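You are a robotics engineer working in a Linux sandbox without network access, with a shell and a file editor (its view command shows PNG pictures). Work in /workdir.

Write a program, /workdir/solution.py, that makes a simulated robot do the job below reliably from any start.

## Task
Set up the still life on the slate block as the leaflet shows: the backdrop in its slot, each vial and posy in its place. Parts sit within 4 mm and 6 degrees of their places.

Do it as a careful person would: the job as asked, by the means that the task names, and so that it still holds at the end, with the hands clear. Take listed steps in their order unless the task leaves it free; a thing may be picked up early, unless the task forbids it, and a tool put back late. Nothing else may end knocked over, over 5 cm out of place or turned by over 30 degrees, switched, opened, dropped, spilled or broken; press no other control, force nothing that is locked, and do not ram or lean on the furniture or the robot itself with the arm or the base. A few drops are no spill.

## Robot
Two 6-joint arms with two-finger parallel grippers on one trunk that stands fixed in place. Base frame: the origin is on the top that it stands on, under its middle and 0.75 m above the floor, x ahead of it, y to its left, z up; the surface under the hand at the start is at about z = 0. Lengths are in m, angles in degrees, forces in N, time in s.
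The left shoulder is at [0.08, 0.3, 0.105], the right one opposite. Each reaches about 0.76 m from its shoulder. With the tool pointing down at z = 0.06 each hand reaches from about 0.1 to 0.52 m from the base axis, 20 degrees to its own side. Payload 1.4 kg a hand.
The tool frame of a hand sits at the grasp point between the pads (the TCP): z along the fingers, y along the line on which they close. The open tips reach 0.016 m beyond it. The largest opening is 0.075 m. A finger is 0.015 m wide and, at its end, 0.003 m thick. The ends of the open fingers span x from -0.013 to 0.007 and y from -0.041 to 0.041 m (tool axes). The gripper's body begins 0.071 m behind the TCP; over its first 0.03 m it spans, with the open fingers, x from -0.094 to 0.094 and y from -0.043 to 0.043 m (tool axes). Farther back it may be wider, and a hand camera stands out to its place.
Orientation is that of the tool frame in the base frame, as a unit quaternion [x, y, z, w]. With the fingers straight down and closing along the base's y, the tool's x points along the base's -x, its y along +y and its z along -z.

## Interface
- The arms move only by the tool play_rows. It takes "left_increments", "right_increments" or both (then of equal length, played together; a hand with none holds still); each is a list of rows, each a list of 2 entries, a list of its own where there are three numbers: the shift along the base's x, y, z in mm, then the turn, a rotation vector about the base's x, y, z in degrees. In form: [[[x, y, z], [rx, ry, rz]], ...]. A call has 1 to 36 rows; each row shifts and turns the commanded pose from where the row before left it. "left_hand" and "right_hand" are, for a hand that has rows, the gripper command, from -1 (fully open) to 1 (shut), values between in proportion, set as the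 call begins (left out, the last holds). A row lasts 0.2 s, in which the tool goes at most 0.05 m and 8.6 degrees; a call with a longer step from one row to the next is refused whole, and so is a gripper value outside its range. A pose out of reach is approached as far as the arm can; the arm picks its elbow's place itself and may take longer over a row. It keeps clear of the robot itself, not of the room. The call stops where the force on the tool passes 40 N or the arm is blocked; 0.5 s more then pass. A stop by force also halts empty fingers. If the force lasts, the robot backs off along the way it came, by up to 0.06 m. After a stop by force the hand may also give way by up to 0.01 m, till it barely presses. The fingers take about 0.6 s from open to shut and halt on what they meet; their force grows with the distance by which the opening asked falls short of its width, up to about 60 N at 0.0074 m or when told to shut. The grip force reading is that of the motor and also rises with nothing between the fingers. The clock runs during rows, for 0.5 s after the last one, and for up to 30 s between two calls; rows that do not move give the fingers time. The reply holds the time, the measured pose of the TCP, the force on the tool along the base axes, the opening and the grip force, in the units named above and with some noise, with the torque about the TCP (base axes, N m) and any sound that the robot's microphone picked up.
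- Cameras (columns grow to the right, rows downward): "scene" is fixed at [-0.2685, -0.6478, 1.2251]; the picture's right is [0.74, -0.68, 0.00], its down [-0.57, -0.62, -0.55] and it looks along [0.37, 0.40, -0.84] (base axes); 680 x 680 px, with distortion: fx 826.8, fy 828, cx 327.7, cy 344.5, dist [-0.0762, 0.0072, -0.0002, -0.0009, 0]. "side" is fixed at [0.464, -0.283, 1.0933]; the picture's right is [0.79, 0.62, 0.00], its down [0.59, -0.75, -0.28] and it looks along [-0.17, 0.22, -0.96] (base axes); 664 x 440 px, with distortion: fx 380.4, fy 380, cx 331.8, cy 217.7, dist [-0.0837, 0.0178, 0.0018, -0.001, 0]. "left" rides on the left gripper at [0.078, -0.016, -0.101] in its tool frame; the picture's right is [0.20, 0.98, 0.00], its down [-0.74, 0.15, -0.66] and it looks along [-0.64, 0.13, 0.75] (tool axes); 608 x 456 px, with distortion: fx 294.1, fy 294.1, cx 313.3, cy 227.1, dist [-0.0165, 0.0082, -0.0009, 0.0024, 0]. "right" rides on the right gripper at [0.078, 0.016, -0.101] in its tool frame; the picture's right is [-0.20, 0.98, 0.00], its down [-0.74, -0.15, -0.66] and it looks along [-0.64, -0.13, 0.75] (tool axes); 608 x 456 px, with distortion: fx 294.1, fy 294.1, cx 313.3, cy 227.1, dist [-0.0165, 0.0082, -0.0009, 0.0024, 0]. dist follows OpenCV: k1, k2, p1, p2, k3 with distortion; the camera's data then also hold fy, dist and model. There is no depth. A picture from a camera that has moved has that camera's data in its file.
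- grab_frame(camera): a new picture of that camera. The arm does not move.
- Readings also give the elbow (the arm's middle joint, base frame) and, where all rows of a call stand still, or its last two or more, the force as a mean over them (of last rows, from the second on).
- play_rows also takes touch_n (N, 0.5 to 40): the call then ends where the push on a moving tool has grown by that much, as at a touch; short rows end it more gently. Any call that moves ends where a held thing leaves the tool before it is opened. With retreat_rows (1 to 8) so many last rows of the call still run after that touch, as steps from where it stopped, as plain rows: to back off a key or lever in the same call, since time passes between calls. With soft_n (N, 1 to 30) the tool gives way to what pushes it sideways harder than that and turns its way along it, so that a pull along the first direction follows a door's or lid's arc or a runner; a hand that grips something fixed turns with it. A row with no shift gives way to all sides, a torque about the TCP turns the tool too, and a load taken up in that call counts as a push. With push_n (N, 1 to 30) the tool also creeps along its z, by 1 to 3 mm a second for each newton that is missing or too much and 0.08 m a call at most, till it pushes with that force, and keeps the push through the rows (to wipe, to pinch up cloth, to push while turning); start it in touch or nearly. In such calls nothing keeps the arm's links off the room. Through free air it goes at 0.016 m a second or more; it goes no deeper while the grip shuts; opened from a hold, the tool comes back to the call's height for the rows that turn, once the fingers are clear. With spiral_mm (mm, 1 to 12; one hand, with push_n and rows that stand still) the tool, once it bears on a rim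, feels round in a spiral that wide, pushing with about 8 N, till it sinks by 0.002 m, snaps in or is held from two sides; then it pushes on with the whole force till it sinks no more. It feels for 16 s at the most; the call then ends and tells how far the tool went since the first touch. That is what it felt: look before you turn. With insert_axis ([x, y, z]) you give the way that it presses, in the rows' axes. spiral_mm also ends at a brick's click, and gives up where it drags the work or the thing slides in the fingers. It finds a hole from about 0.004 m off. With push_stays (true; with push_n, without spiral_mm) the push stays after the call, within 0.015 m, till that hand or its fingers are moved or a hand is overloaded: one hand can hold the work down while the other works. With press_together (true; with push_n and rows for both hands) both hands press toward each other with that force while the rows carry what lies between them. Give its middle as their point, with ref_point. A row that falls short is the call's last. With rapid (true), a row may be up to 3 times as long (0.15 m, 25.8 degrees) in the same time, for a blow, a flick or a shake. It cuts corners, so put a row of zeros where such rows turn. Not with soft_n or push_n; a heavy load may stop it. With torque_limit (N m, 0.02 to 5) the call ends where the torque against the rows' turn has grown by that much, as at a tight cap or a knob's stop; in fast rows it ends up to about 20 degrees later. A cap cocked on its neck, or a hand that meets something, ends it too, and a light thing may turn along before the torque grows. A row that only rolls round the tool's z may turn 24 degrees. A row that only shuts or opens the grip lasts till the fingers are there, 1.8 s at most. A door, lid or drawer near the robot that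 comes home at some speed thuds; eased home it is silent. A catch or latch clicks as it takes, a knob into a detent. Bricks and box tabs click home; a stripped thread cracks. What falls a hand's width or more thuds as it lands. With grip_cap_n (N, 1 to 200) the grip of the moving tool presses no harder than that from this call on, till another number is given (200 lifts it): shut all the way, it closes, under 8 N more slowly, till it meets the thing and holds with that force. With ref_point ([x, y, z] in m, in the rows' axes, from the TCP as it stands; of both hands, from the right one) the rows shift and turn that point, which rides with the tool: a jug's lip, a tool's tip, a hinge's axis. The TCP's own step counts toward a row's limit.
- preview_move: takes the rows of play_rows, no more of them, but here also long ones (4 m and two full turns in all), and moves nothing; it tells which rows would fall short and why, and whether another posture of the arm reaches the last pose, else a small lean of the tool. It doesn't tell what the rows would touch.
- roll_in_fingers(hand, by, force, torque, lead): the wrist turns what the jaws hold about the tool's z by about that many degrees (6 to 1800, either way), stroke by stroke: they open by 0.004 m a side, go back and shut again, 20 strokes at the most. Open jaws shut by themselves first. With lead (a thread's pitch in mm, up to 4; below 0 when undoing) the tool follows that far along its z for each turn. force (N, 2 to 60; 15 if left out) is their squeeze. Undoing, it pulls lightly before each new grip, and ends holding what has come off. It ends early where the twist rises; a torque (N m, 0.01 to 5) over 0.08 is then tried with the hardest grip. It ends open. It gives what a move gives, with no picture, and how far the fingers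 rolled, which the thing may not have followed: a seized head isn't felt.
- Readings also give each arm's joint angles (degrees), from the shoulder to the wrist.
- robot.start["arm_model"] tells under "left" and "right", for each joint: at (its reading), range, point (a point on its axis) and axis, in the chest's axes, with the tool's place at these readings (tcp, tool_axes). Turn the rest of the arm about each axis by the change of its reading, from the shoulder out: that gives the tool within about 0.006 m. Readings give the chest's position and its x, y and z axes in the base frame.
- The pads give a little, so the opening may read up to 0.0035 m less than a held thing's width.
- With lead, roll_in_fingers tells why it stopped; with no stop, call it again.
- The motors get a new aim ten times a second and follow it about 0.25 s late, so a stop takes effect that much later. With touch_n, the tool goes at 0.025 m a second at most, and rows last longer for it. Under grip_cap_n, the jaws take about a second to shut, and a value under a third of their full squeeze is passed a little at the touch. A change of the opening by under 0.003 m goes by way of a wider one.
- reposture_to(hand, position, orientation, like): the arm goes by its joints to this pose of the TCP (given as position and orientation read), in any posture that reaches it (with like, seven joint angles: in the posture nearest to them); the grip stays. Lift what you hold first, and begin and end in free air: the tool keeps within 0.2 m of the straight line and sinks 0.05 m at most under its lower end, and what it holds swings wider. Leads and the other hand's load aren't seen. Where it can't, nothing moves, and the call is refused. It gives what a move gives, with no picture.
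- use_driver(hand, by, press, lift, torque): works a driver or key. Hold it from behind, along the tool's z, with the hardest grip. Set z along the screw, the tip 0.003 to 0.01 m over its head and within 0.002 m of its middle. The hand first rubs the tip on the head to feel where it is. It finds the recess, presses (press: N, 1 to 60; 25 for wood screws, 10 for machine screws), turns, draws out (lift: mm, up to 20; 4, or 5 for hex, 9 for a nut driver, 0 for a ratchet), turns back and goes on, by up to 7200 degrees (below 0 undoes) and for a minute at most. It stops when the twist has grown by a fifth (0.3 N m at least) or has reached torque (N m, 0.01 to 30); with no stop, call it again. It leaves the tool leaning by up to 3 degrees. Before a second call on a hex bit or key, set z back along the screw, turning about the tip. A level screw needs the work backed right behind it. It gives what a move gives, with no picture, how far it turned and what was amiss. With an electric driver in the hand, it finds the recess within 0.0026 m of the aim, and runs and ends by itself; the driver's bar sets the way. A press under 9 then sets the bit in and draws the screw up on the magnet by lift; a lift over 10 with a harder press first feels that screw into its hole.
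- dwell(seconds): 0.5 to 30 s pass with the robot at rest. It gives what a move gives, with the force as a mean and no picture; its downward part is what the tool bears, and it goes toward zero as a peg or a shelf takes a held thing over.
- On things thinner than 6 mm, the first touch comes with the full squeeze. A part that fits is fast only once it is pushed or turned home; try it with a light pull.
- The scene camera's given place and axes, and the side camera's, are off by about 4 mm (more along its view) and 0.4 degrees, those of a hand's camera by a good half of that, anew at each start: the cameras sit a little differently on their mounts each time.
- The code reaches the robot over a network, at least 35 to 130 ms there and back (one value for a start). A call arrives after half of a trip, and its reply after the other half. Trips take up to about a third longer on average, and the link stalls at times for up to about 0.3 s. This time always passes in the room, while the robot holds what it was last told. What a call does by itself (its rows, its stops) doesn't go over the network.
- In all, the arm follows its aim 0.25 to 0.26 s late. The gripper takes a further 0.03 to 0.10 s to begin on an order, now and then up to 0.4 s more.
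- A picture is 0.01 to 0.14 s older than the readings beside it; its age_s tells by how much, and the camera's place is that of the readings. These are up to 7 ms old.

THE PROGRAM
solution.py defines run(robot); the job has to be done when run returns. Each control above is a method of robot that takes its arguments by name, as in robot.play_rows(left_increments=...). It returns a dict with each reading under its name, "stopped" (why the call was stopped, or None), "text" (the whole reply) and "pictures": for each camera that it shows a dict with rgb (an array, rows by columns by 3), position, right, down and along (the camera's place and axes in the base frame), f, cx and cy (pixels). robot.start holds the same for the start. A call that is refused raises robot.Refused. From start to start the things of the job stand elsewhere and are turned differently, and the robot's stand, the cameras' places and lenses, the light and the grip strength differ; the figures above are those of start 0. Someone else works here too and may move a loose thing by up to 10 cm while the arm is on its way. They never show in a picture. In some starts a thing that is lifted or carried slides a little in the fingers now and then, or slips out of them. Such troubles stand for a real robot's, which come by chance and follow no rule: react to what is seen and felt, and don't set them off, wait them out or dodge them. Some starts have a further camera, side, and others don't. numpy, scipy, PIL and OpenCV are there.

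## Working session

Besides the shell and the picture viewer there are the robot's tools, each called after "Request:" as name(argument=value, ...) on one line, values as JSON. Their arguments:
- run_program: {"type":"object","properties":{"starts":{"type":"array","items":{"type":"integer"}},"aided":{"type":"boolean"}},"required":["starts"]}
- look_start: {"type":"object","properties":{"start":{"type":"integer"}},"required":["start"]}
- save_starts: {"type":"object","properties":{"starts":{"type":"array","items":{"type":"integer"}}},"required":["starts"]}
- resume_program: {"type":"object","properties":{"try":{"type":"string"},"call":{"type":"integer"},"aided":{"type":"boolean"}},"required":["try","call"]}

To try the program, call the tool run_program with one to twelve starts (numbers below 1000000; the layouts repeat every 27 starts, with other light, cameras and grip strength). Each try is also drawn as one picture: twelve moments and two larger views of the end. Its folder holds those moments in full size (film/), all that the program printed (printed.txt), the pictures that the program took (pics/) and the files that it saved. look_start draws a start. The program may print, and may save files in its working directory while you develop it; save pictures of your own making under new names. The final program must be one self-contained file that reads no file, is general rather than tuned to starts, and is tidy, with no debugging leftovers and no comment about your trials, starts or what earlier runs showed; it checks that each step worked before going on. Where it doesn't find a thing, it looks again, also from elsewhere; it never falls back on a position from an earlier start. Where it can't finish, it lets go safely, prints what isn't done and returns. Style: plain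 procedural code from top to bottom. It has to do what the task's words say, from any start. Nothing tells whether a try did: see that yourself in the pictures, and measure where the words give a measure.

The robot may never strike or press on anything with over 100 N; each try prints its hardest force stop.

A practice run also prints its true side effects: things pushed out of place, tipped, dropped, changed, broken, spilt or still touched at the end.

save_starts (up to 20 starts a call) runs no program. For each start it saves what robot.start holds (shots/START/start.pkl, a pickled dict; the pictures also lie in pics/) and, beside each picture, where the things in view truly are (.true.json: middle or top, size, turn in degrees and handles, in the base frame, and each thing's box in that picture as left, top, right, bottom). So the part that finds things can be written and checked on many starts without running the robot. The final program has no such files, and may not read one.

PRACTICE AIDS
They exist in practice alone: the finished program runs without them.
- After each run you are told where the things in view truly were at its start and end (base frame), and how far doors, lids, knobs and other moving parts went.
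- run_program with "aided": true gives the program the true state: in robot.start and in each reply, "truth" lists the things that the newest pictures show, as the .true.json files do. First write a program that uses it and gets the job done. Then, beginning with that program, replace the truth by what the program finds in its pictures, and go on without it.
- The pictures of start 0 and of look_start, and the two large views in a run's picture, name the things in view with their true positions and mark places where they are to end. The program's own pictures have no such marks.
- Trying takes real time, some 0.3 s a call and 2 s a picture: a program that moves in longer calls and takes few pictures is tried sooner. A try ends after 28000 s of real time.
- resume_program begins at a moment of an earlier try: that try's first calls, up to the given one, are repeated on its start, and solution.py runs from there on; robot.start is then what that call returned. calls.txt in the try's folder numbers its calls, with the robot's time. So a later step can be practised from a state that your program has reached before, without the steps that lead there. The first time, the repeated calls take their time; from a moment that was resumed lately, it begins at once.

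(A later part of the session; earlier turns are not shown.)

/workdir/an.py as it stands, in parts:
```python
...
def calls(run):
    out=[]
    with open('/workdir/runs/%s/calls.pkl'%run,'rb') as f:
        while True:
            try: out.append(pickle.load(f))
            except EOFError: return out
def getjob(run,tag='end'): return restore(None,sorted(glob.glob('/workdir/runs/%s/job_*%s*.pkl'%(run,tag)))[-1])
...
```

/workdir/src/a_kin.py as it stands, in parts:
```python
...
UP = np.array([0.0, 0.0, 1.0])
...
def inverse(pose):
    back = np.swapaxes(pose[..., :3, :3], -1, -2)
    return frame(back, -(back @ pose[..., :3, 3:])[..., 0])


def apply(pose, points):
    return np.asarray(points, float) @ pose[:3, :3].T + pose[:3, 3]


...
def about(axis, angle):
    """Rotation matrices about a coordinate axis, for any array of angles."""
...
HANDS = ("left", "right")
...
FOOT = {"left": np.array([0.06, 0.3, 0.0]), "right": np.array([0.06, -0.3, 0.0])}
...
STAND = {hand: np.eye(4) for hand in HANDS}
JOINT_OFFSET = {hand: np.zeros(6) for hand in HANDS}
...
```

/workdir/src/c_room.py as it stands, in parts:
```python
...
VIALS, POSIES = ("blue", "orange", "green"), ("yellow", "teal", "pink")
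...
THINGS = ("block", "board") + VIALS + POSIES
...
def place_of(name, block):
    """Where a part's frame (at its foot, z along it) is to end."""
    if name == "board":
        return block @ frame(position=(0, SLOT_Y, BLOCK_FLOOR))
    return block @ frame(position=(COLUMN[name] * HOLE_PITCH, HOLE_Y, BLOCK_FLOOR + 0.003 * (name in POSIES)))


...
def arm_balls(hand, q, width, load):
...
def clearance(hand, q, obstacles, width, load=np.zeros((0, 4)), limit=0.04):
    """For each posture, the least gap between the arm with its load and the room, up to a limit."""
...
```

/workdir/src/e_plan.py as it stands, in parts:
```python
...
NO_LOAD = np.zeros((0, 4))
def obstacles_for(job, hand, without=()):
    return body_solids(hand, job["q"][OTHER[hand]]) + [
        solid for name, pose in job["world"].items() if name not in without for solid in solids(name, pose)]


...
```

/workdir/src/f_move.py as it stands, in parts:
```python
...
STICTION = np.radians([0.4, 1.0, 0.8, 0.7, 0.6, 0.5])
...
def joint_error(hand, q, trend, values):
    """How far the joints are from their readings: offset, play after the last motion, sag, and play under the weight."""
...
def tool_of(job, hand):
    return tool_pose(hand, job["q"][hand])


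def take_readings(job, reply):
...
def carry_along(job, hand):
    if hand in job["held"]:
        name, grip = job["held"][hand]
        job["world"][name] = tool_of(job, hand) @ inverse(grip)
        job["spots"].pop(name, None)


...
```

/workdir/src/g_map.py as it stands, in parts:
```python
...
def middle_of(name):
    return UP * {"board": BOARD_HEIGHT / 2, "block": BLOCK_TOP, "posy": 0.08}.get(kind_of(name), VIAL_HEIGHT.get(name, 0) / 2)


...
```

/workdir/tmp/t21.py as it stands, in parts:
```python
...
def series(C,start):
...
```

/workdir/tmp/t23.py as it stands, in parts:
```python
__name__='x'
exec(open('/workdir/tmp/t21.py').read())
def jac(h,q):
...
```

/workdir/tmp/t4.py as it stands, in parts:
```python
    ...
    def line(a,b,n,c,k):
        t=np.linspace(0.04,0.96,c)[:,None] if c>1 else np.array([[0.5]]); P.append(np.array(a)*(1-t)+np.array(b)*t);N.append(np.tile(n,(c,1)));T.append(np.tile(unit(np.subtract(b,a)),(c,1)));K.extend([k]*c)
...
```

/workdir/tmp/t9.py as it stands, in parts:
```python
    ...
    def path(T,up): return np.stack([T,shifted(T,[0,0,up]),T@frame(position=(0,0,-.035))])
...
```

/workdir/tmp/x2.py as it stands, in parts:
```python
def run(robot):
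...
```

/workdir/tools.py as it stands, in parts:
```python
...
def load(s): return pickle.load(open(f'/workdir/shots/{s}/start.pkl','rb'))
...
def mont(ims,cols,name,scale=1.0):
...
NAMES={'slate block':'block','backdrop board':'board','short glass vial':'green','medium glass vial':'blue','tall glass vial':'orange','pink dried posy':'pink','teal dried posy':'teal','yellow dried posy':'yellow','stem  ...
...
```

```bash
cd /workdir && for d in runs/012_*; do echo $d; grep -v "miss\|saved\|hover\|measured" $d/dev.txt | cut -c1-110; done
```

```text
runs/012_start0
runs/012_start1
[61 170s cpu102] PLAN board 0.022 left (0,170,40) None
[84 248s cpu103]   offer 4 [18.  -4.6  5.9 -1.7 -2.9  0.2]
[89 283s cpu107]   offer 4 [ 1.1  1.5 -6.2  0.1 -1.1  0.1]
[90 315s cpu124]   deep [ 1.   1.   3.6  0.1 -0.3  0.1]
[98 382s cpu129] PLAN blue 0.016 left (-1,57,60) None
[121 460s cpu131]   offer 6 [  1.3  -0.4 -11.5  -0.5  -0.7  -0.1]
[122 464s cpu131]   deep [ 0.9 -0.8  4.6 -0.5 -0.3 -0.2]
[130 470s cpu134] PLAN green 0.009 right (-2,41,45) [0.19 0.21 0.  ]
[144 517s cpu135]   down [-0.5 -0.8  1.7  0.1  0.   0.1]
[148 522s cpu135]   seen 1 [-0.53  1.34 -0.01 -0.01  0.01  0.  ]
[148 522s cpu135] PLAN green 0.009 left (-2,46,-45) None
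[169 592s cpu138]   offer 2 [-2.   1.9  0.1 -0.6  0.9  0.5]
[173 608s cpu138]   offer 2 [ 0.9  0.3 -9.7 -0.6 -1.7 -0.6]
[174 611s cpu138]   deep [ 1.8  0.2  0.8 -0.1 -1.1 -0.4]
[182 617s cpu140] PLAN orange 0.019 left (-2,78,-45) None
[200 672s cpu142]   offer 7 [-1.8 -1.2 -4.9 -0.9  1.2 -0.1]
[204 688s cpu142]   offer 7 [ 0.4 -2.3 -8.9 -1.8 -0.9 -0. ]
[205 690s cpu142]   deep [ 0.5 -2.4  3.4 -1.3 -0.8 -0.2]
[213 698s cpu148] PLAN yellow 0.013 right (-6,102,100) [ 0.27 -0.3   0.01]
[221 725s cpu148] TROUBLE ):
  File "solution.py", line 1652, in run
    if name not in job['done']: bring(job,name)
                                ~~~~~^^^^^^^^^^
  File "solution.py", line 1581, in bring
    reach_and_grip(job, name, choice)
    ~~~~~~~~~~~~~~^^^^^^^^^^^^^^^^^^^
  File "solution.py", line 1449, in reach_and_grip
    check(holding(job, hand, name), f"the {hand} hand didn't get hold of {name}")
    ~~~~~^^^^^^^^^^^^^^^^^^^^^^^^^^^^^^^^^^^^^^^^^^^^^^^^^^^^^^^^^^^^^^^^^^^^^^^^
  File "solution.py", line 963, in check
    raise RuntimeError(trouble)
RuntimeError: the right hand didn't get hold of yellow

runs/012_start10
[61 163s cpu26] PLAN board 0.02 right (-80,140,50) None
[81 225s cpu104]   offer 4 [ 9.8 -1.9  1.3 -0.7 -1.4  0. ]
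[85 241s cpu104]   offer 4 [ -1.3  -1.5 -14.1   0.2   1.1   0.1]
[86 245s cpu104]   deep [-2.2 -1.1  0.5  0.   0.5 -0.2]
runs/012_start12
[60 155s cpu111] PLAN board 0.014 left (0,190,30) None
[94 370s cpu134]   offer 4 [ 3.5 -1.5 -2.  -0.4 -0.7  0.2]
[99 391s cpu134]   offer 4 [ -0.2   1.2 -12.6  -0.   -0.4   0.4]
[100 395s cpu134]   deep [-0.6 -0.1 -0.4 -0.  -0.1 -0. ]
[108 401s cpu137] PLAN blue 0.019 right (-2,62,-45) None
[128 472s cpu139]   offer 6 [-2.2  4.8 -0.5  0.2  2.4 -0.3]
[133 492s cpu139]   offer 6 [ -4.2 -10.   -0.2  -2.7   1.3  -0.1]
[138 511s cpu140]   offer 6 [-3.4 -1.2 -0.7 -0.5  2.7 -0.2]
[143 531s cpu140]   offer 6 [-2.2  1.4 -9.8 -0.7 -0.4 -0.2]
[144 534s cpu140]   deep [-2.1  1.3  2.4 -0.2 -0.1 -0.3]
[152 540s cpu142] PLAN green 0.01 right (-2,46,-45) None
[171 598s cpu144]   offer 5 [-1.6  0.6 -8.9 -0.4  0.8  0.2]
[172 601s cpu144]   deep [-0.7  0.1  0.5 -0.3  0.3  0.1]
[180 606s cpu147] PLAN orange 0.019 right (-2,78,-45) None
[201 678s cpu149]   offer 7 [-0.8  0.8 -8.3 -0.6  1.2 -0.2]
[202 681s cpu149]   deep [-0.3  0.3 -0.2  0.2  0.4 -0. ]
[210 687s cpu151] PLAN yellow 0.012 right (-5,99,125) [ 0.24 -0.22  0.01]
[220 724s cpu152] TROUBLE ):
  File "solution.py", line 1652, in run
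    if name not in job['done']: bring(job,name)
                                ~~~~~^^^^^^^^^^
  File "solution.py", line 1581, in bring
    reach_and_grip(job, name, choice)
    ~~~~~~~~~~~~~~^^^^^^^^^^^^^^^^^^^
  File "solution.py", line 1449, in reach_and_grip
    check(holding(job, hand, name), f"the {hand} hand didn't get hold of {name}")
    ~~~~~^^^^^^^^^^^^^^^^^^^^^^^^^^^^^^^^^^^^^^^^^^^^^^^^^^^^^^^^^^^^^^^^^^^^^^^^
  File "solution.py", line 963, in check
    raise RuntimeError(trouble)
RuntimeError: the right hand didn't get hold of yellow

runs/012_start3
[48 138s cpu22] TROUBLE on.py", line 1647, in run
    survey(job); calibrate(job); save(job,'cal')
                 ~~~~~~~~~^^^^^
  File "solution.py", line 1373, in calibrate
    travel(job, hand, used[-1])
    ~~~~~~^^^^^^^^^^^^^^^^^^^^^
  File "solution.py", line 1049, in travel
    check(not stopped, f"the {hand} arm was stopped: {stopped}")
    ~~~~~^^^^^^^^^^^^^^^^^^^^^^^^^^^^^^^^^^^^^^^^^^^^^^^^^^^^^^^
  File "solution.py", line 963, in check
    raise RuntimeError(trouble)

runs/012_start5
[57 155s cpu26] PLAN board 0.022 left (0,190,50) None
[79 226s cpu106]   offer 3 [15.3 -7.   2.6 -1.7 -2.   0.6]
[86 256s cpu106]   offer 3 [  0.4   1.5 -12.2   0.3  -0.7   0.2]
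[87 261s cpu106]   deep [-0.5  0.9 -0.8  0.5  0.   0.1]
[95 300s cpu173] PLAN blue 0.019 right (-2,62,-45) None
[115 366s cpu175]   offer 6 [ -0.2  -1.  -10.    0.1   0.5   0. ]
[116 370s cpu175]   deep [ 0.1 -0.8  0.2 -0.6  0.2 -0.1]
[124 376s cpu177] PLAN orange 0.019 right (-1,73,60) None
[144 444s cpu181]   offer 8 [ 6.8  0.1 -1.7 -0.4 -1.8  0.6]
[149 465s cpu181]   offer 8 [ 4.9 -9.7 -1.3 -2.1 -1.8  0.2]
[154 485s cpu181]   offer 8 [ 7.6  0.9 -1.8 -0.5 -2.   0.7]
[158 500s cpu181]   offer 8 [  5.8 -10.6  -1.4  -2.8  -1.3  -0. ]
[163 520s cpu181]   offer 8 [ 3.2 -2.1 -7.8 -0.5 -0.4  0.3]
[164 523s cpu181]   deep [ 2.9 -1.6  2.9 -0.4 -0.6  0.5]
[172 529s cpu183] PLAN green 0.008 right (-2,46,-45) None
[192 611s cpu194]   offer 6 [ 0.4  1.5 -9.   0.8  0.7 -0.4]
[193 614s cpu194]   deep [ 1.3  1.7  1.6  0.8  0.  -0.1]
[201 620s cpu197] PLAN yellow 0.012 right (-6,104,82) None
[209 643s cpu197] TROUBLE ):
  File "solution.py", line 1652, in run
    if name not in job['done']: bring(job,name)
                                ~~~~~^^^^^^^^^^
  File "solution.py", line 1581, in bring
    reach_and_grip(job, name, choice)
    ~~~~~~~~~~~~~~^^^^^^^^^^^^^^^^^^^
  File "solution.py", line 1449, in reach_and_grip
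    check(holding(job, hand, name), f"the {hand} hand didn't get hold of {name}")
    ~~~~~^^^^^^^^^^^^^^^^^^^^^^^^^^^^^^^^^^^^^^^^^^^^^^^^^^^^^^^^^^^^^^^^^^^^^^^^
  File "solution.py", line 963, in check
    raise RuntimeError(trouble)
RuntimeError: the right hand didn't get hold of yellow

runs/012_start7
[59 164s cpu31] PLAN board 0.021 right (0,190,40) None
[80 245s cpu122]   offer 4 [32.9  3.6  8.   0.8 -5.4 -0. ]
[87 351s cpu154]   offer 4 [ 4.6  0.2 -2.8  0.1 -1.1  0.5]
[94 380s cpu154]   offer 4 [ 2.3 -2.2 -3.7  0.  -1.2  0.1]
[101 408s cpu154]   offer 4 [24.9  0.  12.4  1.1 -5.8 -0.8]
[106 429s cpu154]   offer 4 [-0.7 -0.2 -4.2  0.4 -1.1  0.3]
[110 445s cpu155]   offer 4 [ 3.6 -0.7 -4.7  0.4 -1.6  0. ]
[111 448s cpu155]   FAILED
[119 454s cpu157] PLAN blue 0.019 right (-2,62,-45) None
[139 522s cpu159]   offer 6 [ 0.1 -0.5 -8.7 -0.1  0.7  0.2]
[140 525s cpu159]   deep [ 0.4 -0.3  0.3 -0.3  0.2  0.1]
[148 530s cpu162] PLAN orange 0.018 right (-2,78,-45) None
[169 603s cpu164]   offer 5 [-1.6 -0.6 -8.1 -0.1  0.9  0.5]
[170 605s cpu164]   deep [-0.9 -0.3  0.1 -0.2  0.5  0.2]
[178 611s cpu166] PLAN green 0.01 right (-2,46,-45) None
[200 691s cpu168]   offer 6 [-0.2 -2.4 -8.6 -0.4  0.5  0.2]
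[201 693s cpu168]   deep [ 0.  -2.   1.8 -0.4  0.2  0.4]
[209 700s cpu172] PLAN yellow 0.013 right (-6,102,100) [ 0.39 -0.62  0.01]
[217 727s cpu173] TROUBLE ):
  File "solution.py", line 1652, in run
    if name not in job['done']: bring(job,name)
                                ~~~~~^^^^^^^^^^
  File "solution.py", line 1581, in bring
    reach_and_grip(job, name, choice)
    ~~~~~~~~~~~~~~^^^^^^^^^^^^^^^^^^^
  File "solution.py", line 1449, in reach_and_grip
    check(holding(job, hand, name), f"the {hand} hand didn't get hold of {name}")
    ~~~~~^^^^^^^^^^^^^^^^^^^^^^^^^^^^^^^^^^^^^^^^^^^^^^^^^^^^^^^^^^^^^^^^^^^^^^^^
  File "solution.py", line 963, in check
    raise RuntimeError(trouble)
RuntimeError: the right hand didn't get hold of yellow

runs/012_start8
[62 167s cpu124] PLAN board 0.022 right (0,210,50) None
[80 226s cpu125]   offer 4 [12.   3.3  2.8  0.7 -2.3  0.3]
[86 254s cpu127]   offer 4 [ 3.1  0.6 -3.2  0.2 -1.1  0.4]
[90 378s cpu155]   offer 4 [ 1.   0.4 -8.6  0.1 -0.1  0.4]
[91 382s cpu155]   deep [ 0.5  0.6  2.2  0.1 -0.2  0.1]
[99 388s cpu157] PLAN blue 0.017 left (-1,57,60) None
[121 461s cpu159]   offer 6 [ 0.4 -1.3 -9.5 -0.9 -1.1 -0.6]
[122 465s cpu159]   deep [ 0.9 -1.4  7.4 -0.6 -1.1 -0.5]
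[129 492s cpu159]   offer 6 [ -1.    1.  -12.7   0.7   1.    0.5]
[130 496s cpu159]   deep [-0.  -0.1  3.1  0.4  0.2  0.1]
[138 502s cpu161] PLAN orange 0.019 left (-1,73,60) None
[159 572s cpu163]   offer 8 [ 0.4  3.5 -0.6 -0.  -1.3  0.3]
[164 591s cpu163]   offer 8 [ 1.4 -5.2 -0.1  0.2 -1.  -0.7]
[170 614s cpu163]   offer 8 [ 8.2 11.7 -0.5  0.5 -2.3  0.5]
[175 635s cpu163]   offer 8 [ 1.6 -3.8 -0.5  0.4 -1.  -0.4]
[179 650s cpu163]   offer 8 [ 0.5  4.4 -0.6  0.4 -1.4  0.4]
[185 674s cpu163]   offer 8 [-0.1  2.7 -0.8 -0.1 -1.2  0.2]
[186 675s cpu163]   FAILED
[194 681s cpu165] PLAN green 0.01 right (-2,46,-45) None
[214 745s cpu167]   offer 5 [-0.5  0.1 -9.1 -0.1  0.4  0.3]
[215 748s cpu167]   deep [ 0.5 -0.5  0.2 -0.1 -0.   0.2]
[223 753s cpu169] PLAN yellow 0.016 right (-6,104,82) None
[232 785s cpu170] TROUBLE ):
  File "solution.py", line 1652, in run
    if name not in job['done']: bring(job,name)
                                ~~~~~^^^^^^^^^^
  File "solution.py", line 1581, in bring
    reach_and_grip(job, name, choice)
    ~~~~~~~~~~~~~~^^^^^^^^^^^^^^^^^^^
  File "solution.py", line 1449, in reach_and_grip
    check(holding(job, hand, name), f"the {hand} hand didn't get hold of {name}")
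    ~~~~~^^^^^^^^^^^^^^^^^^^^^^^^^^^^^^^^^^^^^^^^^^^^^^^^^^^^^^^^^^^^^^^^^^^^^^^^
  File "solution.py", line 963, in check
    raise RuntimeError(trouble)
RuntimeError: the right hand didn't get hold of yellow
grep: runs/012_start0/dev.txt: No such file or directory
```

```bash
cd /workdir && for d in runs/012_*; do echo $d $(stat -c %y $d/v/001_*.png 2>/dev/null| cut -c12-19) $(stat -c %y $d/job_*cal.pkl 2>/dev/null| cut -c12-19) $(stat -c %y $d/calls.pkl 2>/dev/null| cut -c12-19) $(grep -h "width" $d/dev.txt 2>/dev/null| tail -1); done; free -m; cat /sys/fs/cgroup/memory.max /sys/fs/cgroup/memory.events 2>/dev/null; df -h /workdir | tail -1; du -sh runs/012_start1/*| sort -h | tail -4; python -c "import threadpoolctl"
```

```text
runs/012_start0 00:10:32 00:15:21
runs/012_start1 00:10:30 00:29:31 00:53:24 [221 725s cpu148] width 0.0041 53.8 miss [-1.5 0.6 0.7 0.2 0.2 0.1]
runs/012_start10 00:09:49 00:15:05 00:32:25 [68 179s cpu102] width 0.0022 53.8 miss [-0.8 -0.9 -0.5 -0.2 0.3 0.2]
runs/012_start12 00:10:29 00:29:12 00:54:00 [220 724s cpu152] width 0.004 51.6 miss [-0.6 0.1 -2. -0. 0.2 0. ]
runs/012_start3 00:09:48 00:14:29
runs/012_start5 00:09:50 00:15:02 00:55:02 [209 643s cpu197] width 0.004 55.4 miss [-1.1 1.4 0.4 0.2 -0. -0.1]
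runs/012_start7 00:09:45 00:15:05 00:55:08 [217 727s cpu173] width 0.0041 58.1 miss [-0.3 0.9 0.6 0.1 -0.1 0.3]
runs/012_start8 00:10:32 00:29:36 00:55:59 [232 785s cpu170] width 0.0042 50.0 miss [-0.5 0.4 -0.4 0.1 0.3 -0. ]
               total        used        free      shared  buff/cache   available
Mem:            3984         365        3374          13         464        3618
Swap:              0           0           0
/dev/vda        252G  2.5G   79G   4% /
2.9M	runs/012_start1/job_213_afterorange.pkl
3.1M	runs/012_start1/job_225_end.pkl
29M	runs/012_start1/v
30M	runs/012_start1/picsTraceback (most recent call last):
  File "<string>", line 1, in <module>
    import threadpoolctl
ModuleNotFoundError: No module named 'threadpoolctl'
```

```bash
cd /workdir && cat > tmp/t24.py <<'EOF'
exec(open('/workdir/an.py').read())
ims=[]
for s in (1,5,7,8,12):
    fs=sorted(glob.glob('/workdir/runs/012_start%d/v/*right.png'%s)); ims.append(cv2.imread(fs[-1])[...,::-1])
ims.append(cv2.resize(cv2.imread(sorted(glob.glob('/workdir/runs/012_start3/v/*scene.png'))[-1])[...,::-1],(456,456)))
mont(ims,3,'a.png')
EOF
python tmp/t24.py
```

```text
(no output)
```

View /workdir/tmp/a.png

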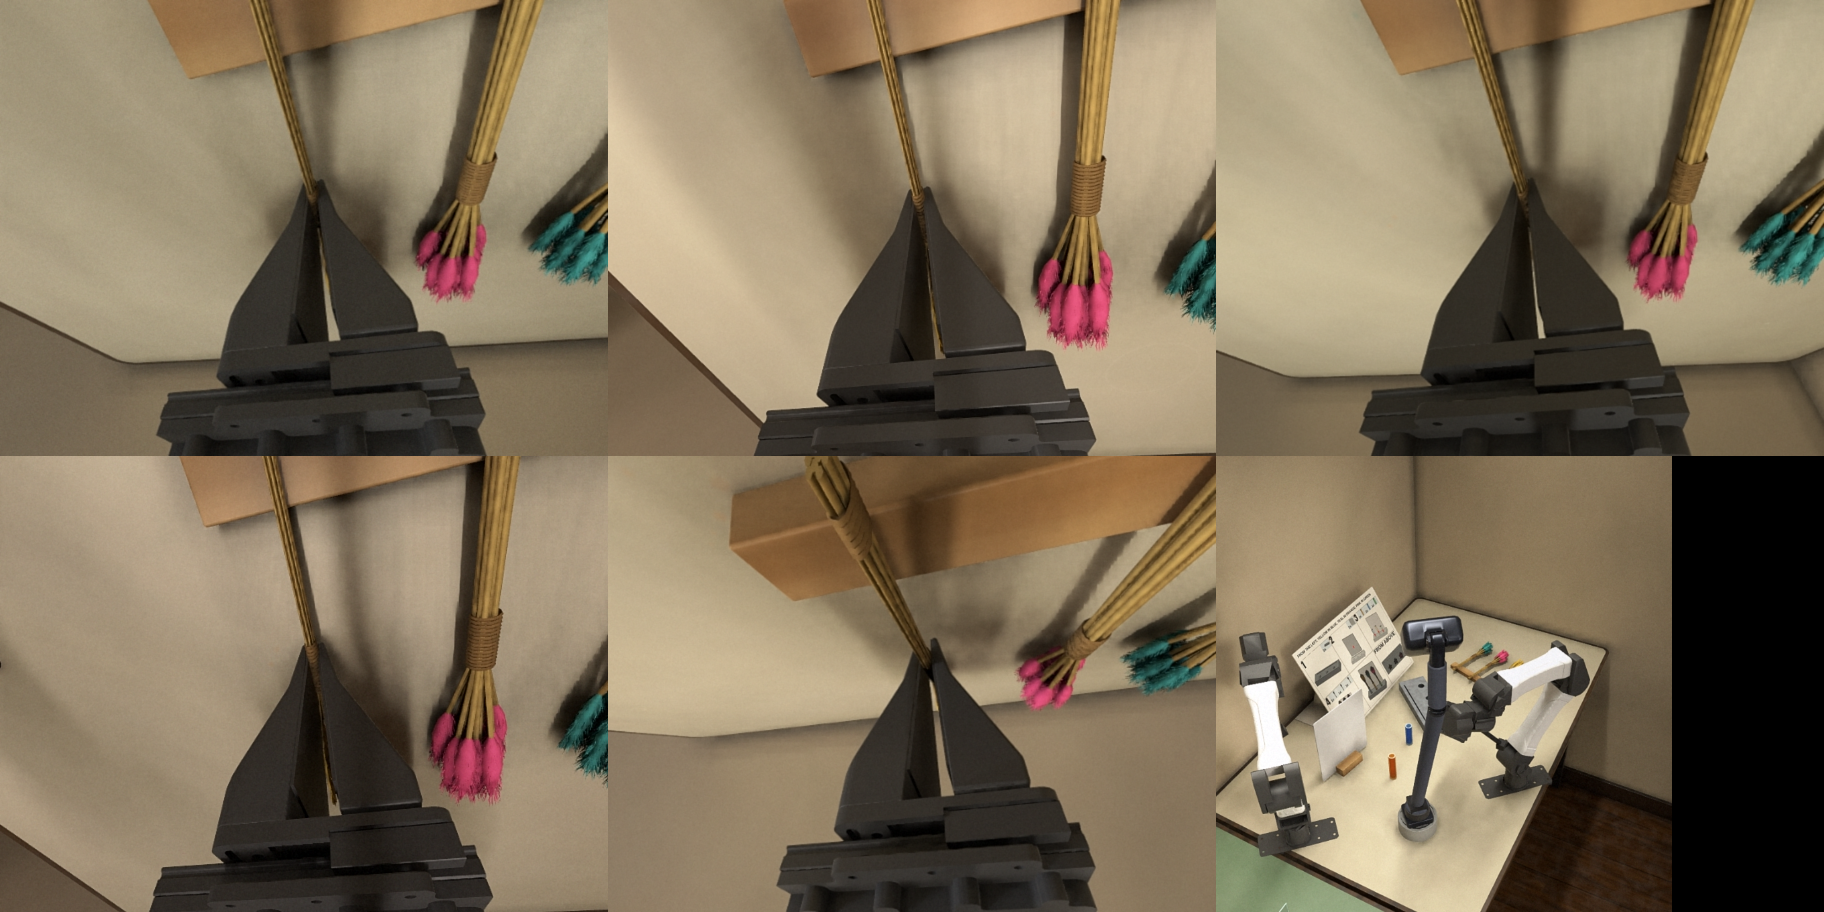

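```bash
cd /workdir
cat > tmp/ins.py <<'EOF'
# estimate vs truth through an insertion: python tmp/ins.py RUN name [n]
exec(open('/workdir/an.py').read())
from tools import NAMES
def tr(o,name):
    for t in o.get('truth') or []:
        if NAMES.get(t['name'])==name: return t
def show(run,name,n=30,brief=False):
    fs=sorted(glob.glob('/workdir/runs/%s/job_*_%s.pkl'%(run,name)))
    if not fs: return
    job,a,b,c=pickle.load(open(fs[-1],'rb')); STAND.update(a); JOINT_OFFSET.update(b); C=calls(run); k0=c['calls']
    hand=job['todo'][0]; B=job['world']['block']; tb=[tr(o[3],'block') for o in C if o[0]<=k0 and tr(o[3],'block')][-1]; cen=middle_of(name) if name not in POSIES else .105*UP
    seat=apply(inverse(B)@place_of(name,B),cen)
    for k,kind,kw,o in C:
        if k0<k<=k0+n and kind=='play_rows' and tr(o,name):
            take_readings(job,o); carry_along(job,hand); P=job['world'][name]; t=tr(o,name)
            e=(apply(inverse(B),apply(P,cen))-seat)*1000; u=((np.array(t['centre'])-np.array(tb['centre'])*[1,1,0])@about(2,np.radians(tb['yaw']))-seat)*1000
            print(run[4:],name,k,len(kw.get(hand+'_increments',[])),'est',e.round(1),'true-est',(u-e).round(1),'tilt %.1f'%np.degrees(np.arccos(P[2,2])),t.get('tilt'),'F',o[hand+'_contact_force'],o[hand+'_width'])
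            if brief: return
if len(sys.argv)>2: show(sys.argv[1],sys.argv[2],*map(int,sys.argv[3:]))
else:
    for r in sorted(glob.glob('/workdir/runs/%s_*'%sys.argv[1])):
        for n in THINGS[1:]: show(os.path.basename(r),n,brief=True)
EOF
python tmp/ins.py 012; python tmp/ins.py 012_start8 orange 36
```

```text
start1 board 80 6 est [ -4.2 -15.2  28.8] true-est [-0.1  0.8 -2.8] tilt 7.5 7 F [0.5, -2.2, 2.1] 0.0022
start1 blue 116 7 est [-0.6 -5.  31.1] true-est [-0.1  0.1 -0.1] tilt 9.5 9 F [-0.4, -0.4, 0.0] 0.019
start1 orange 198 7 est [ 4.7 -3.7 26.8] true-est [ 1.4 -0.9 -3.8] tilt 9.7 9 F [3.0, -0.5, 0.0] 0.0187
start1 green 164 7 est [ 5.7 -1.  23.7] true-est [-0.7  0.9 -0.7] tilt 8.2 8 F [1.2, 0.5, 0.8] 0.0182
start10 board 77 6 est [ -3.  -15.5  35.6] true-est [-0.   0.2  0.4] tilt 7.1 7 F [-0.5, -0.4, -1.4] 0.0022
start12 board 89 6 est [ -1.9 -14.1  33.7] true-est [ 0.6 -0.7  0.3] tilt 7.3 7 F [-0.6, -0.1, -0.8] 0.002
start12 blue 126 7 est [ 1.1 -2.6 25.8] true-est [-1.1 -0.8  0.2] tilt 9.6 8 F [2.2, 2.8, 0.2] 0.0185
start12 orange 198 7 est [ 3.2 -7.  24.6] true-est [0.4 1.  0.4] tilt 8.7 9 F [1.0, 0.5, 0.4] 0.0182
start12 green 168 7 est [ 2.4 -3.7 26. ] true-est [-0.1  0.   1. ] tilt 8.9 9 F [-0.6, -1.0, -0.4] 0.0187
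start5 board 74 6 est [ 3.4 17.8 28.1] true-est [-0.5  0.5 -0.1] tilt 6.7 7 F [0.7, -2.5, 0.1] 0.0021
start5 blue 111 7 est [ 1.2 -4.5 26.1] true-est [-0.6  0.6 -0.1] tilt 9.1 9 F [1.7, 0.3, 0.0] 0.019
start5 orange 141 7 est [-7.9  0.8 29.6] true-est [-0.7 -1.4  2.4] tilt 9.7 10 F [-0.5, -0.4, -0.7] 0.0184
start5 green 190 7 est [-1.2 -3.6 28.7] true-est [-2.9 -0.7  1.3] tilt 9.3 9 F [-1.1, 0.4, 0.0] 0.0189
start7 board 75 6 est [ -6.1 -16.5  35.8] true-est [ 0.9  1.3 -9.8] tilt 6.4 6 F [-0.8, -0.1, 3.2] 0.0019
start7 blue 136 7 est [ 2.2 -5.1 26.6] true-est [0.3 1.7 0.4] tilt 9.1 11 F [-0.7, -1.0, 0.9] 0.0185
start7 orange 166 6 est [ 1.6 -5.3 26.3] true-est [0.7 0.8 0.7] tilt 9.6 9 F [-0.2, -1.0, -0.9] 0.0181
start7 green 196 7 est [ 4.2 -2.1 26.5] true-est [ 0.9  1.9 -0.5] tilt 9.4 11 F [1.1, 0.4, -0.5] 0.0181
start8 board 77 6 est [ -2.2 -16.6  27.9] true-est [-0.6  0.4  0.1] tilt 7.8 8 F [-0.9, -1.0, -3.2] 0.002
start8 blue 116 7 est [-5.5 -4.8 19.3] true-est [ 1.6  1.3 -3.3] tilt 9.3 9 F [2.3, -2.2, -0.9] 0.0186
start8 orange 155 7 est [-4.3 -5.2 18.2] true-est [ 1.1  0.7 -0.2] tilt 9.0 9 F [1.9, -2.2, 0.0] 0.0188
start8 green 211 7 est [ 3.1 -2.  25.9] true-est [-0.3  1.1  2.1] tilt 9.3 10 F [1.1, -1.3, -0.1] 0.0184
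start8 orange 155 7 est [-4.3 -5.2 18.2] true-est [ 1.1  0.7 -0.2] tilt 9.0 9 F [1.9, -2.2, 0.0] 0.0188
start8 orange 156 15 est [-4.  -5.3 18.4] true-est [ 0.7  0.7 -0.4] tilt 9.2 9 F [0.3, -0.3, -1.5] 0.0188
start8 orange 157 15 est [-2.6 -4.5 24.5] true-est [ 0.3  0.1 -0.5] tilt 10.0 10 F [-0.3, -0.8, -0.4] 0.0188
start8 orange 158 15 est [-2.4 -4.3 26.9] true-est [ 0.2 -0.1  0.1] tilt 10.1 10 F [-0.3, 0.0, -1.4] 0.0188
start8 orange 159 34 est [-3.2 -1.6 21.4] true-est [-1.4 -1.1  0.6] tilt 1.3 1 F [0.1, 1.2, 0.1] 0.0188
start8 orange 160 5 est [-0.2  1.3 34.6] true-est [-0.7 -0.5 -0.6] tilt 0.7 0 F [-0.1, -0.6, -0.5] 0.0188
start8 orange 161 7 est [ 7.9  2.3 25.1] true-est [-0.8 -0.6 -0.1] tilt 9.1 9 F [0.7, -1.7, 0.0] 0.0188
start8 orange 162 15 est [ 5.8  0.7 25.4] true-est [ 0.4 -0.1 -0.4] tilt 9.6 9 F [0.2, -1.0, -1.0] 0.0188
start8 orange 163 15 est [ 5.4  1.1 26.2] true-est [-0.3 -0.6 -0.2] tilt 9.8 10 F [0.3, -0.4, -1.2] 0.0188
start8 orange 164 34 est [ 4.9  2.3 21.9] true-est [1.8 1.4 0.1] tilt 1.1 0 F [-2.6, 1.9, -1.1] 0.0188
start8 orange 165 5 est [ 0.6  0.6 33. ] true-est [1.5 0.5 0. ] tilt 0.5 0 F [-0.9, 1.3, -1.4] 0.0188
start8 orange 166 7 est [-7.7 -1.2 38.3] true-est [1.  0.2 0.7] tilt 9.0 9 F [-1.0, 1.7, -1.0] 0.0188
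start8 orange 167 15 est [-6.  -0.6 38.4] true-est [ 0.3 -0.2  0.6] tilt 9.3 9 F [-1.7, 1.9, -1.6] 0.0188
start8 orange 168 15 est [-5.7 -1.2 32.2] true-est [-0.   0.3 -0.2] tilt 9.8 10 F [-1.6, 1.5, -0.7] 0.0188
start8 orange 169 15 est [-5.  -0.9 28.9] true-est [0.3 0.2 0.1] tilt 10.0 10 F [-0.4, 0.3, -0.3] 0.0188
start8 orange 170 34 est [-12.7   2.6  21.5] true-est [-1.4 -1.5  0.5] tilt 2.3 2 F [2.4, -1.2, 2.1] 0.0188
start8 orange 171 7 est [-1.1  1.  22.2] true-est [-0.8 -0.3 -0.2] tilt 0.5 1 F [0.9, -1.5, -1.3] 0.0188
start8 orange 172 7 est [ 6.2  3.2 19.7] true-est [-0.3 -0.6 -0.7] tilt 9.0 9 F [1.8, -3.0, -1.0] 0.0188
start8 orange 173 15 est [ 6.2  3.2 19.9] true-est [-0.3 -0.6  0.1] tilt 9.1 9 F [0.4, -1.6, -0.3] 0.0188
start8 orange 174 15 est [ 4.2  1.1 26.4] true-est [-1.  -0.9 -0.4] tilt 10.0 10 F [0.0, 0.3, -1.6] 0.0188
start8 orange 175 34 est [ 3.6  2.  21.5] true-est [1.3 0.5 0.5] tilt 1.1 0 F [-0.1, 1.7, -0.4] 0.0186
start8 orange 176 5 est [ 2.  -1.1 29.1] true-est [ 1.2  1.4 -0.1] tilt 0.2 1 F [-2.5, 1.5, -1.7] 0.0186
start8 orange 177 7 est [-3.5 -6.9 25. ] true-est [1.5 0.5 0. ] tilt 8.9 9 F [0.6, -1.7, -0.5] 0.0186
start8 orange 178 15 est [-3.2 -5.  26.6] true-est [0.9 0.6 0.4] tilt 9.5 9 F [-0.5, -1.4, -0.3] 0.0186
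start8 orange 179 34 est [-3.8 -1.9 21.4] true-est [-1.7 -1.   0.6] tilt 1.4 1 F [0.8, 1.2, -0.3] 0.0186
start8 orange 180 5 est [ 1.3 -0.6 29.3] true-est [-1.  -0.5 -0.3] tilt 0.1 1 F [-1.5, 2.2, -2.5] 0.0186
start8 orange 181 7 est [ 2.3 -6.4 26.7] true-est [ 1.6  0.7 -0.7] tilt 9.5 9 F [0.8, -1.8, 0.3] 0.0188
start8 orange 182 15 est [ 2.6 -6.  27. ] true-est [ 0.4  0.2 -0. ] tilt 9.5 9 F [0.7, -1.9, -0.9] 0.0188
start8 orange 183 15 est [ 3.  -6.2 26.4] true-est [-0.1  0.4 -0.4] tilt 9.8 9 F [0.8, -1.1, -0.4] 0.0188
start8 orange 184 15 est [ 1.8 -5.3 29.2] true-est [ 1.   0.5 -0.2] tilt 10.3 9 F [1.0, -0.5, 0.4] 0.0188
start8 orange 185 34 est [-2.4 -1.8 21.2] true-est [-1.  -1.7  0.8] tilt 1.2 1 F [-1.8, 3.2, -0.1] 0.0188
start8 orange 186 5 est [-0.2  1.5 33.5] true-est [-0.7 -0.8  0.5] tilt 0.8 0 F [-0.4, 1.7, -1.9] 0.0188
start8 orange 188 2 est [-1.   2.2 36.3] true-est [  1.1  -1.4 -36.3] tilt 1.0 0 F [-1.0, 1.7, -1.4] 0.0228
start8 orange 189 2 est [-0.9  2.4 36.5] true-est [  1.   -1.5 -36.5] tilt 1.0 0 F [-0.7, 2.1, -0.5] 0.0338
start8 orange 190 9 est [  7.8 -35.4  64.7] true-est [ -7.7  36.3 -64.7] tilt 2.3 0 F [1.0, -1.6, 1.2] 0.0338
```

```bash
cd /workdir && cat > tmp/t25.py <<'EOF'
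__name__='x'
exec(open('/workdir/tmp/t21.py').read())
V=np.zeros(24); V[12:18]=1
W,H=300,260; ims=[np.full((H,W,3),255,np.uint8) for _ in range(12)]
cols=[(255,0,0),(0,160,0),(0,0,255),(200,150,0),(200,0,200),(0,170,170),(0,0,0)]
ALL=[[] for _ in range(6)]
for ci,st in enumerate((1,3,5,7,8,10,12)):
    G={h:[[] for _ in range(6)] for h in HANDS}
    for n,h,qs,q,a,rd,kw,o in series(calls('012_start%d'%st),load(st)):
        if len(qs)<5 or o['stopped']: continue
        tr=(qs[-2]-qs[-1])/STICTION/.8; tau=joint_error(h,q,0,V)
        if abs(qs[-2]-qs[-3]).max()>1e-3: continue
        for k in range(6):
            if abs(abs(tr[k])-1)<.12 and (qs[-1,k]-qs[max(0,len(qs)-8),k])*np.sign(tr[k])>.03:
                D=np.degrees(.8*STICTION[k]-np.sign(tr[k])*(q-qs[-1])[k]); G[h][k].append((abs(tau[k]),D,np.sign(tr[k]*tau[k]))); ALL[k].append(G[h][k][-1]+(abs(qs[-3,k]-qs[-5,k]),))
                cv2.circle(ims[k+6*int(tr[k]*tau[k]>0)],(int(20+abs(tau[k])/[1,14,8,2.5,1,.1][k]*270+(k==0)*ci*30),int(200-D*70)),2,cols[ci],-1 if h=='right' else 1)
    print(st,[[round(np.median([g[1] for g in G[h][k]]),2) for k in range(6)] for h in HANDS].__repr__().replace('np.float64',''))
for k in range(6):
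    A=np.array(ALL[k]); X=np.c_[np.ones(len(A)),A[:,0],A[:,0]*A[:,2],A[:,3]]; p=np.linalg.lstsq(X,A[:,1],rcond=None)[0]; print(k+1,len(A),p.round(3).tolist(),(A[:,1]-X@p).std().round(2),A[:,0].max())
for i in ims:
    for d in (0,1,2): cv2.line(i,(0,200-70*d),(W,200-70*d),(180,180,180),1)
    i[:,0]=0
mont(ims,6,'a.png')
EOF
python tmp/t25.py
```

```text
1 [[(0.51), (0.92), (0.74), (0.91), (0.94), (0.72)], [(0.39), (0.73), (0.81), (0.87), (0.97), (0.65)]]
3 [[(0.34), (1.09), (0.96), (0.88), (0.89), (0.76)], [(0.17), (0.64), (0.78), (0.69), (1.1), (0.76)]]
5 [[(0.44), (0.87), (0.93), (1.06), (0.97), (0.72)], [(0.42), (0.72), (1.0), (0.95), (0.89), (0.76)]]
7 [[(0.4), (1.08), (0.83), (1.19), (0.8), (0.59)], [(0.47), (0.69), (0.77), (0.88), (0.96), (0.74)]]
8 [[(0.46), (1.01), (0.97), (1.04), (1.03), (0.77)], [(0.43), (0.67), (0.87), (0.85), (1.04), (0.57)]]
10 [[(0.51), (0.88), (0.89), (0.96), (0.91), (0.72)], [(0.52), (1.07), (0.81), (0.74), (0.94), (0.83)]]
12 [[(0.33), (0.92), (0.94), (1.06), (0.95), (0.8)], [(0.44), (0.97), (0.79), (0.86), (0.99), (0.68)]]
1 294 [0.466, 0.0, 0.0, -0.839] 0.24 0.0
2 282 [0.408, 0.095, -0.023, 0.824] 0.25 13.697555646891479
3 337 [0.159, 0.126, -0.027, 0.866] 0.32 6.70703969446117
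4 325 [0.555, 0.313, -0.073, 2.613] 0.51 1.610358844012599
5 250 [0.591, 1.051, -0.552, 2.057] 0.29 0.4977764772266725
6 281 [0.606, 1.917, 1.44, 1.375] 0.29 0.034310163365911375
```

View /workdir/tmp/a.png

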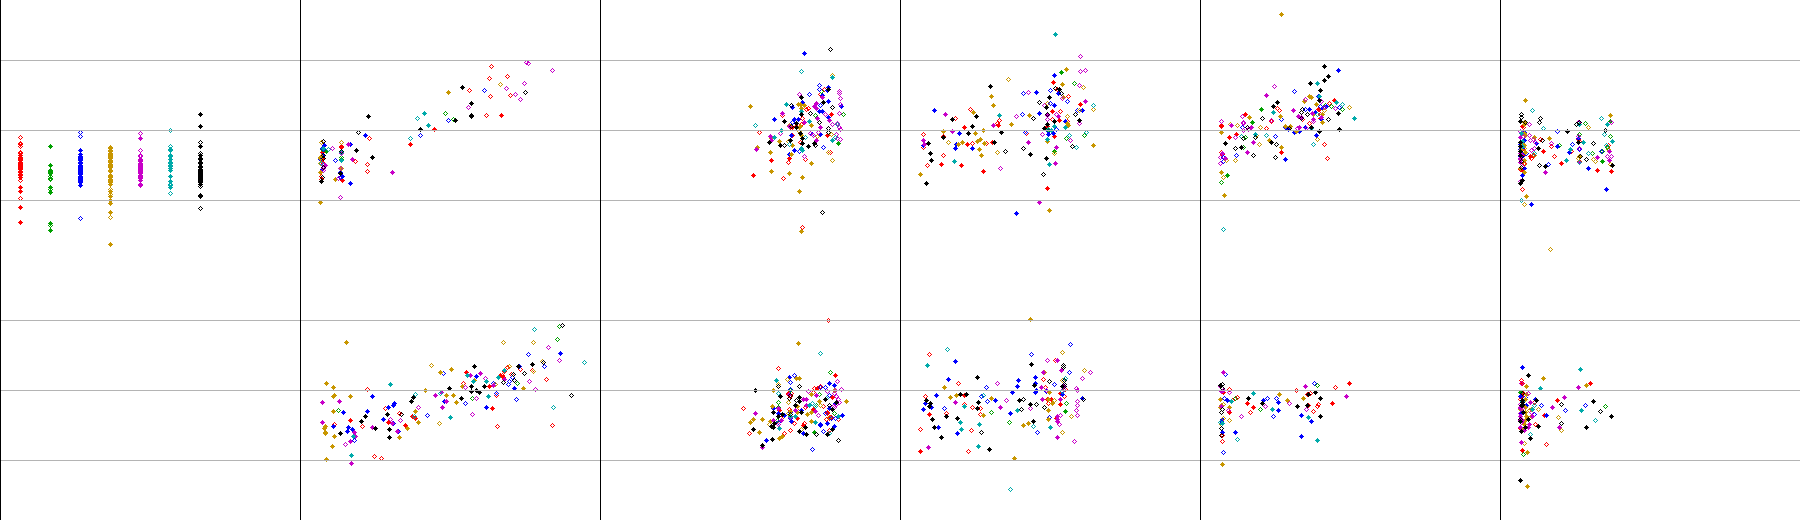

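```bash
cd /workdir && for s in 1 5 7 8 10 12; do grep -h "hover\|offer" runs/012_start$s/dev.txt | grep -A1 "90\. " | grep -v "^--" | sed 's/^\[[^]]*\]//' | paste - - | tr -s ' ' | cut -c1-150; echo; done; cat > tmp/slip.py <<'EOF'
# true centre of the held part in the tool frame over time
exec(open('/workdir/an.py').read())
from tools import NAMES
for r in sorted(glob.glob('/workdir/runs/%s*'%sys.argv[1])):
    fs=sorted(glob.glob(r+'/job_*.pkl'))
    if not fs: continue
    job,a,b,c=pickle.load(open(fs[-1],'rb')); STAND.update(a); JOINT_OFFSET.update(b); last={}; line=r[-7:]; shut={}; pos={}
    for k,kind,kw,o in calls(os.path.basename(r)):
        if kind!='play_rows': continue
        take_readings(job,o); T={NAMES.get(t['name']):np.array(t['centre']) for t in o.get('truth') or [] if t['centre'][1]<.6}; held=set()
        for h in HANDS:
            if h+'_hand' in kw:
                shut[h]=kw[h+'_hand']>.99
                if h in last: held.add(last.pop(h)[0])
            if shut.get(h):
                tool=tool_of(job,h)
                if h not in last:
                    n=min((n for n in THINGS[1:] if n in T),key=lambda n:np.linalg.norm(T[n]-tool[:3,3])-(.1 if n=='board' and o[h+'_width']<.003 else 0)); last[h]=[n,apply(inverse(tool),T[n])]; line+='\n   %s %s@%d'%(h[0],n,k)
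                n,p=last[h]; held.add(n)
                if n in T:
                    q=apply(inverse(tool),T[n])
                    if np.linalg.norm(q-p)>(.0022 if len(kw.get(h+'_increments',[]))<9 or np.linalg.norm(T[n]-pos[n])<.03 else .009): line+=' | %d %s w%.1f'%(k,(tool[:3,:3]@(q-p)*1000).round().astype(int),o[h+'_width']*1000)
                    last[h][1]=q
        for n in T:
            if n and n in pos and n not in held and np.linalg.norm(T[n]-pos[n])>.006 and n!='holder': line+='\n   MOVED %s @%d %s'%(n,k,((T[n]-pos[n])*1000).round().astype(int))
        pos.update(T)
    print(line)
EOF
python tmp/slip.py 012 | cut -c1-200
```

```text
 hover [ 0.8 0.3 1.6 -0.2 -0.2 -0. ] heading [ 90. 1.5 -12. ]	 offer 4 [18. -4.6 5.9 -1.7 -2.9 0.2]
 hover [ 0.3 -0.4 0.5 -0.1 -0.2 -0.2] heading [-90. 1.5 -12. ]	 offer 4 [ 1.1 1.5 -6.2 0.1 -1.1 0.1]

 hover [ 0.3 -0.4 0.2 0. 0. 0.1] heading [ 90. 1.5 -12. ]	 offer 3 [15.3 -7. 2.6 -1.7 -2. 0.6]
 hover [-0.8 0.1 -0.4 0. 0.2 0. ] heading [-90. -1.5 -12. ]	 offer 3 [ 0.4 1.5 -12.2 0.3 -0.7 0.2]

 hover [ 8. 3.5 3.2 0.7 -1.3 -0.4] heading [ 90. 1.5 -12. ]	 offer 4 [32.9 3.6 8. 0.8 -5.4 -0. ]
 hover [-1.9 0.5 -1.4 0. 0.6 -0.1] heading [ 90. 1.5 -12. ]	 offer 4 [ 4.6 0.2 -2.8 0.1 -1.1 0.5]
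 hover [-18.5 -0.4 -5.4 -0.2 2.8 1.1] heading [-90. 1.5 -12. ]	 offer 4 [ 2.3 -2.2 -3.7 0. -1.2 0.1]
 hover [ 8.2 -3.9 4. -0.4 -1.4 -0.4] heading [-90. -1.5 -12. ]	 offer 4 [24.9 0. 12.4 1.1 -5.8 -0.8]
 hover [-0.8 -1. 0.1 -0.2 0.1 -0.2] heading [-90. -1.5 -12. ]	 offer 4 [-0.7 -0.2 -4.2 0.4 -1.1 0.3]
 hover [ 0.7 -0.7 2. -0.1 -0.2 0.1] heading [-90. -1.5 -12. ]	 offer 4 [ 3.6 -0.7 -4.7 0.4 -1.6 0. ]

 hover [-1.1 0.5 -0.8 -0. 0.2 0.1] heading [ 90. 1.5 -12. ]	 offer 4 [12. 3.3 2.8 0.7 -2.3 0.3]
 hover [-1.3 0.2 0.1 0.1 0.1 0.2] heading [ 90. -1.5 -12. ]	 offer 4 [ 3.1 0.6 -3.2 0.2 -1.1 0.4]
 hover [ 0.9 -0.6 0.5 -0.1 -0.2 -0. ] heading [ 90. -1.5 -12. ]	 offer 4 [ 1. 0.4 -8.6 0.1 -0.1 0.4]

 hover [ 0.1 1.1 -1.3 0.2 0. 0. ] heading [ 90. 1.5 -12. ]	 offer 4 [ 9.8 -1.9 1.3 -0.7 -1.4 0. ]
 hover [ 0.3 -1.5 -0.8 -0.2 -0.1 -0. ] heading [ 90. -1.5 -12. ]	 offer 4 [ -1.3 -1.5 -14.1 0.2 1.1 0.1]

 hover [-0.1 -0.8 -0.1 0.1 0.2 -0.1] heading [ 90. 1.5 -12. ]	 offer 4 [ 3.5 -1.5 -2. -0.4 -0.7 0.2]
 hover [-0.6 -1.4 0.7 -0.2 0.1 -0.4] heading [-90. 1.5 -12. ]	 offer 4 [ -0.2 1.2 -12.6 -0. -0.4 0.4]

_start1
   l board@71 | 80 [-1 -1 -3] w2.2 | 84 [2 2 0] w2.2 | 86 [-2 -1  0] w2.2
   l blue@107
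   r green@140
   l green@156 | 169 [2 1 2] w18.2
   l orange@190
   r yellow@221
start10
   r board@68
   MOVED board @89 [ 6 -1  0]
start12
   l board@67
   r board@77
   r blue@116
   r green@160
   r orange@189
   r yellow@220
_start3
_start5
   l board@65
   r blue@103
   r orange@133
   r green@180
   r yellow@209
_start7
   r board@66 | 70 [  3   4 -17] w1.9 | 80 [-5  4  1] w1.9 | 87 [-5  3  1] w1.9 | 94 [-2  2  1] w1.9 | 101 [1 0 2] w1.9 | 102 [-1  2 -2] w1.9 | 110 [1 1 2] w1.9 | 111 [-1  0 -2] w1.9
   r blue@128 | 139 [2 2 0] w18.5
   r orange@157
   r green@187
   MOVED board @212 [  0 -11   5]
   r yellow@217
_start8
   r board@69
   l blue@108 | 129 [-2 -2  1] w18.6
   l orange@146 | 164 [-2 -2  1] w18.8 | 170 [2 1 0] w18.8 | 175 [-2 -1  1] w18.6 | 179 [3 1 0] w18.6 | 181 [-3 -1  0] w18.8 | 185 [2 2 1] w18.8
   r green@203
   r yellow@232
```

```bash
cd /workdir && cat > tmp/t26.py <<'EOF'
__name__='x'
exec(open('/workdir/tmp/t21.py').read())
job=getjob('012_start3')
for n,h,qs,q,a,rd,kw,o in series(calls('012_start3'),load(3)):
    if n==48:
        print(o['stopped'],o[h+'_contact_force'],o[h+'_ft_torque'],np.degrees(q),o['clock'],len(qs))
        g=clearance(h,qs+JOINT_OFFSET[h],obstacles_for(job,h),.03,limit=.06)
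        for k in range(14,len(qs)): print(k,np.degrees(qs[k]).round(),(g[k]*1000).round())
        c,r,ih,P=arm_balls(h,job['q'][h][None],.03,NO_LOAD); print(c[0,ih-1]-FOOT[h],tool_of(job,h)[:3,3]-FOOT[h],clearance(h,job['q'][h],obstacles_for(job,h),.03,limit=.06))
    if n==46: print(o['clock'])
fs=sorted(glob.glob('/workdir/runs/012_start3/v/*.png'))[-4:]
mont([cv2.imread(fs[0])[250:620,330:680,::-1],cv2.imread(fs[1])[...,::-1],cv2.imread(fs[3])[...,::-1]],3,'a.png')
EOF
python tmp/t26.py
```

```text
131.2
stopped in row 25 (right hand): the arm was blocked; the commanded pose is now the measured one [1.1, 0.3, -0.4] [-0.01, 0.01, 0.01] [115.82 -25.96  28.23  74.59 -56.85  48.46] 137.7 26
14 [ 92. -33.  45.  38. -56.  65.] 57.0
15 [ 95. -32.  43.  43. -56.  63.] 60.0
16 [ 98. -31.  40.  48. -56.  61.] 60.0
17 [101. -30.  38.  53. -57.  58.] 58.0
18 [104. -29.  36.  57. -57.  56.] 50.0
19 [107. -28.  34.  62. -57.  54.] 43.0
20 [110. -27.  31.  67. -57.  52.] 39.0
21 [113. -26.  29.  71. -58.  49.] 37.0
22 [115. -26.  28.  74. -58.  48.] 37.0
23 [116. -25.  27.  76. -58.  47.] 37.0
24 [116. -25.  27.  76. -58.  47.] 37.0
25 [116. -26.  28.  75. -57.  48.] 40.0
[-0.04  0.07  0.19] [0.05 0.17 0.19] [0.04]
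```

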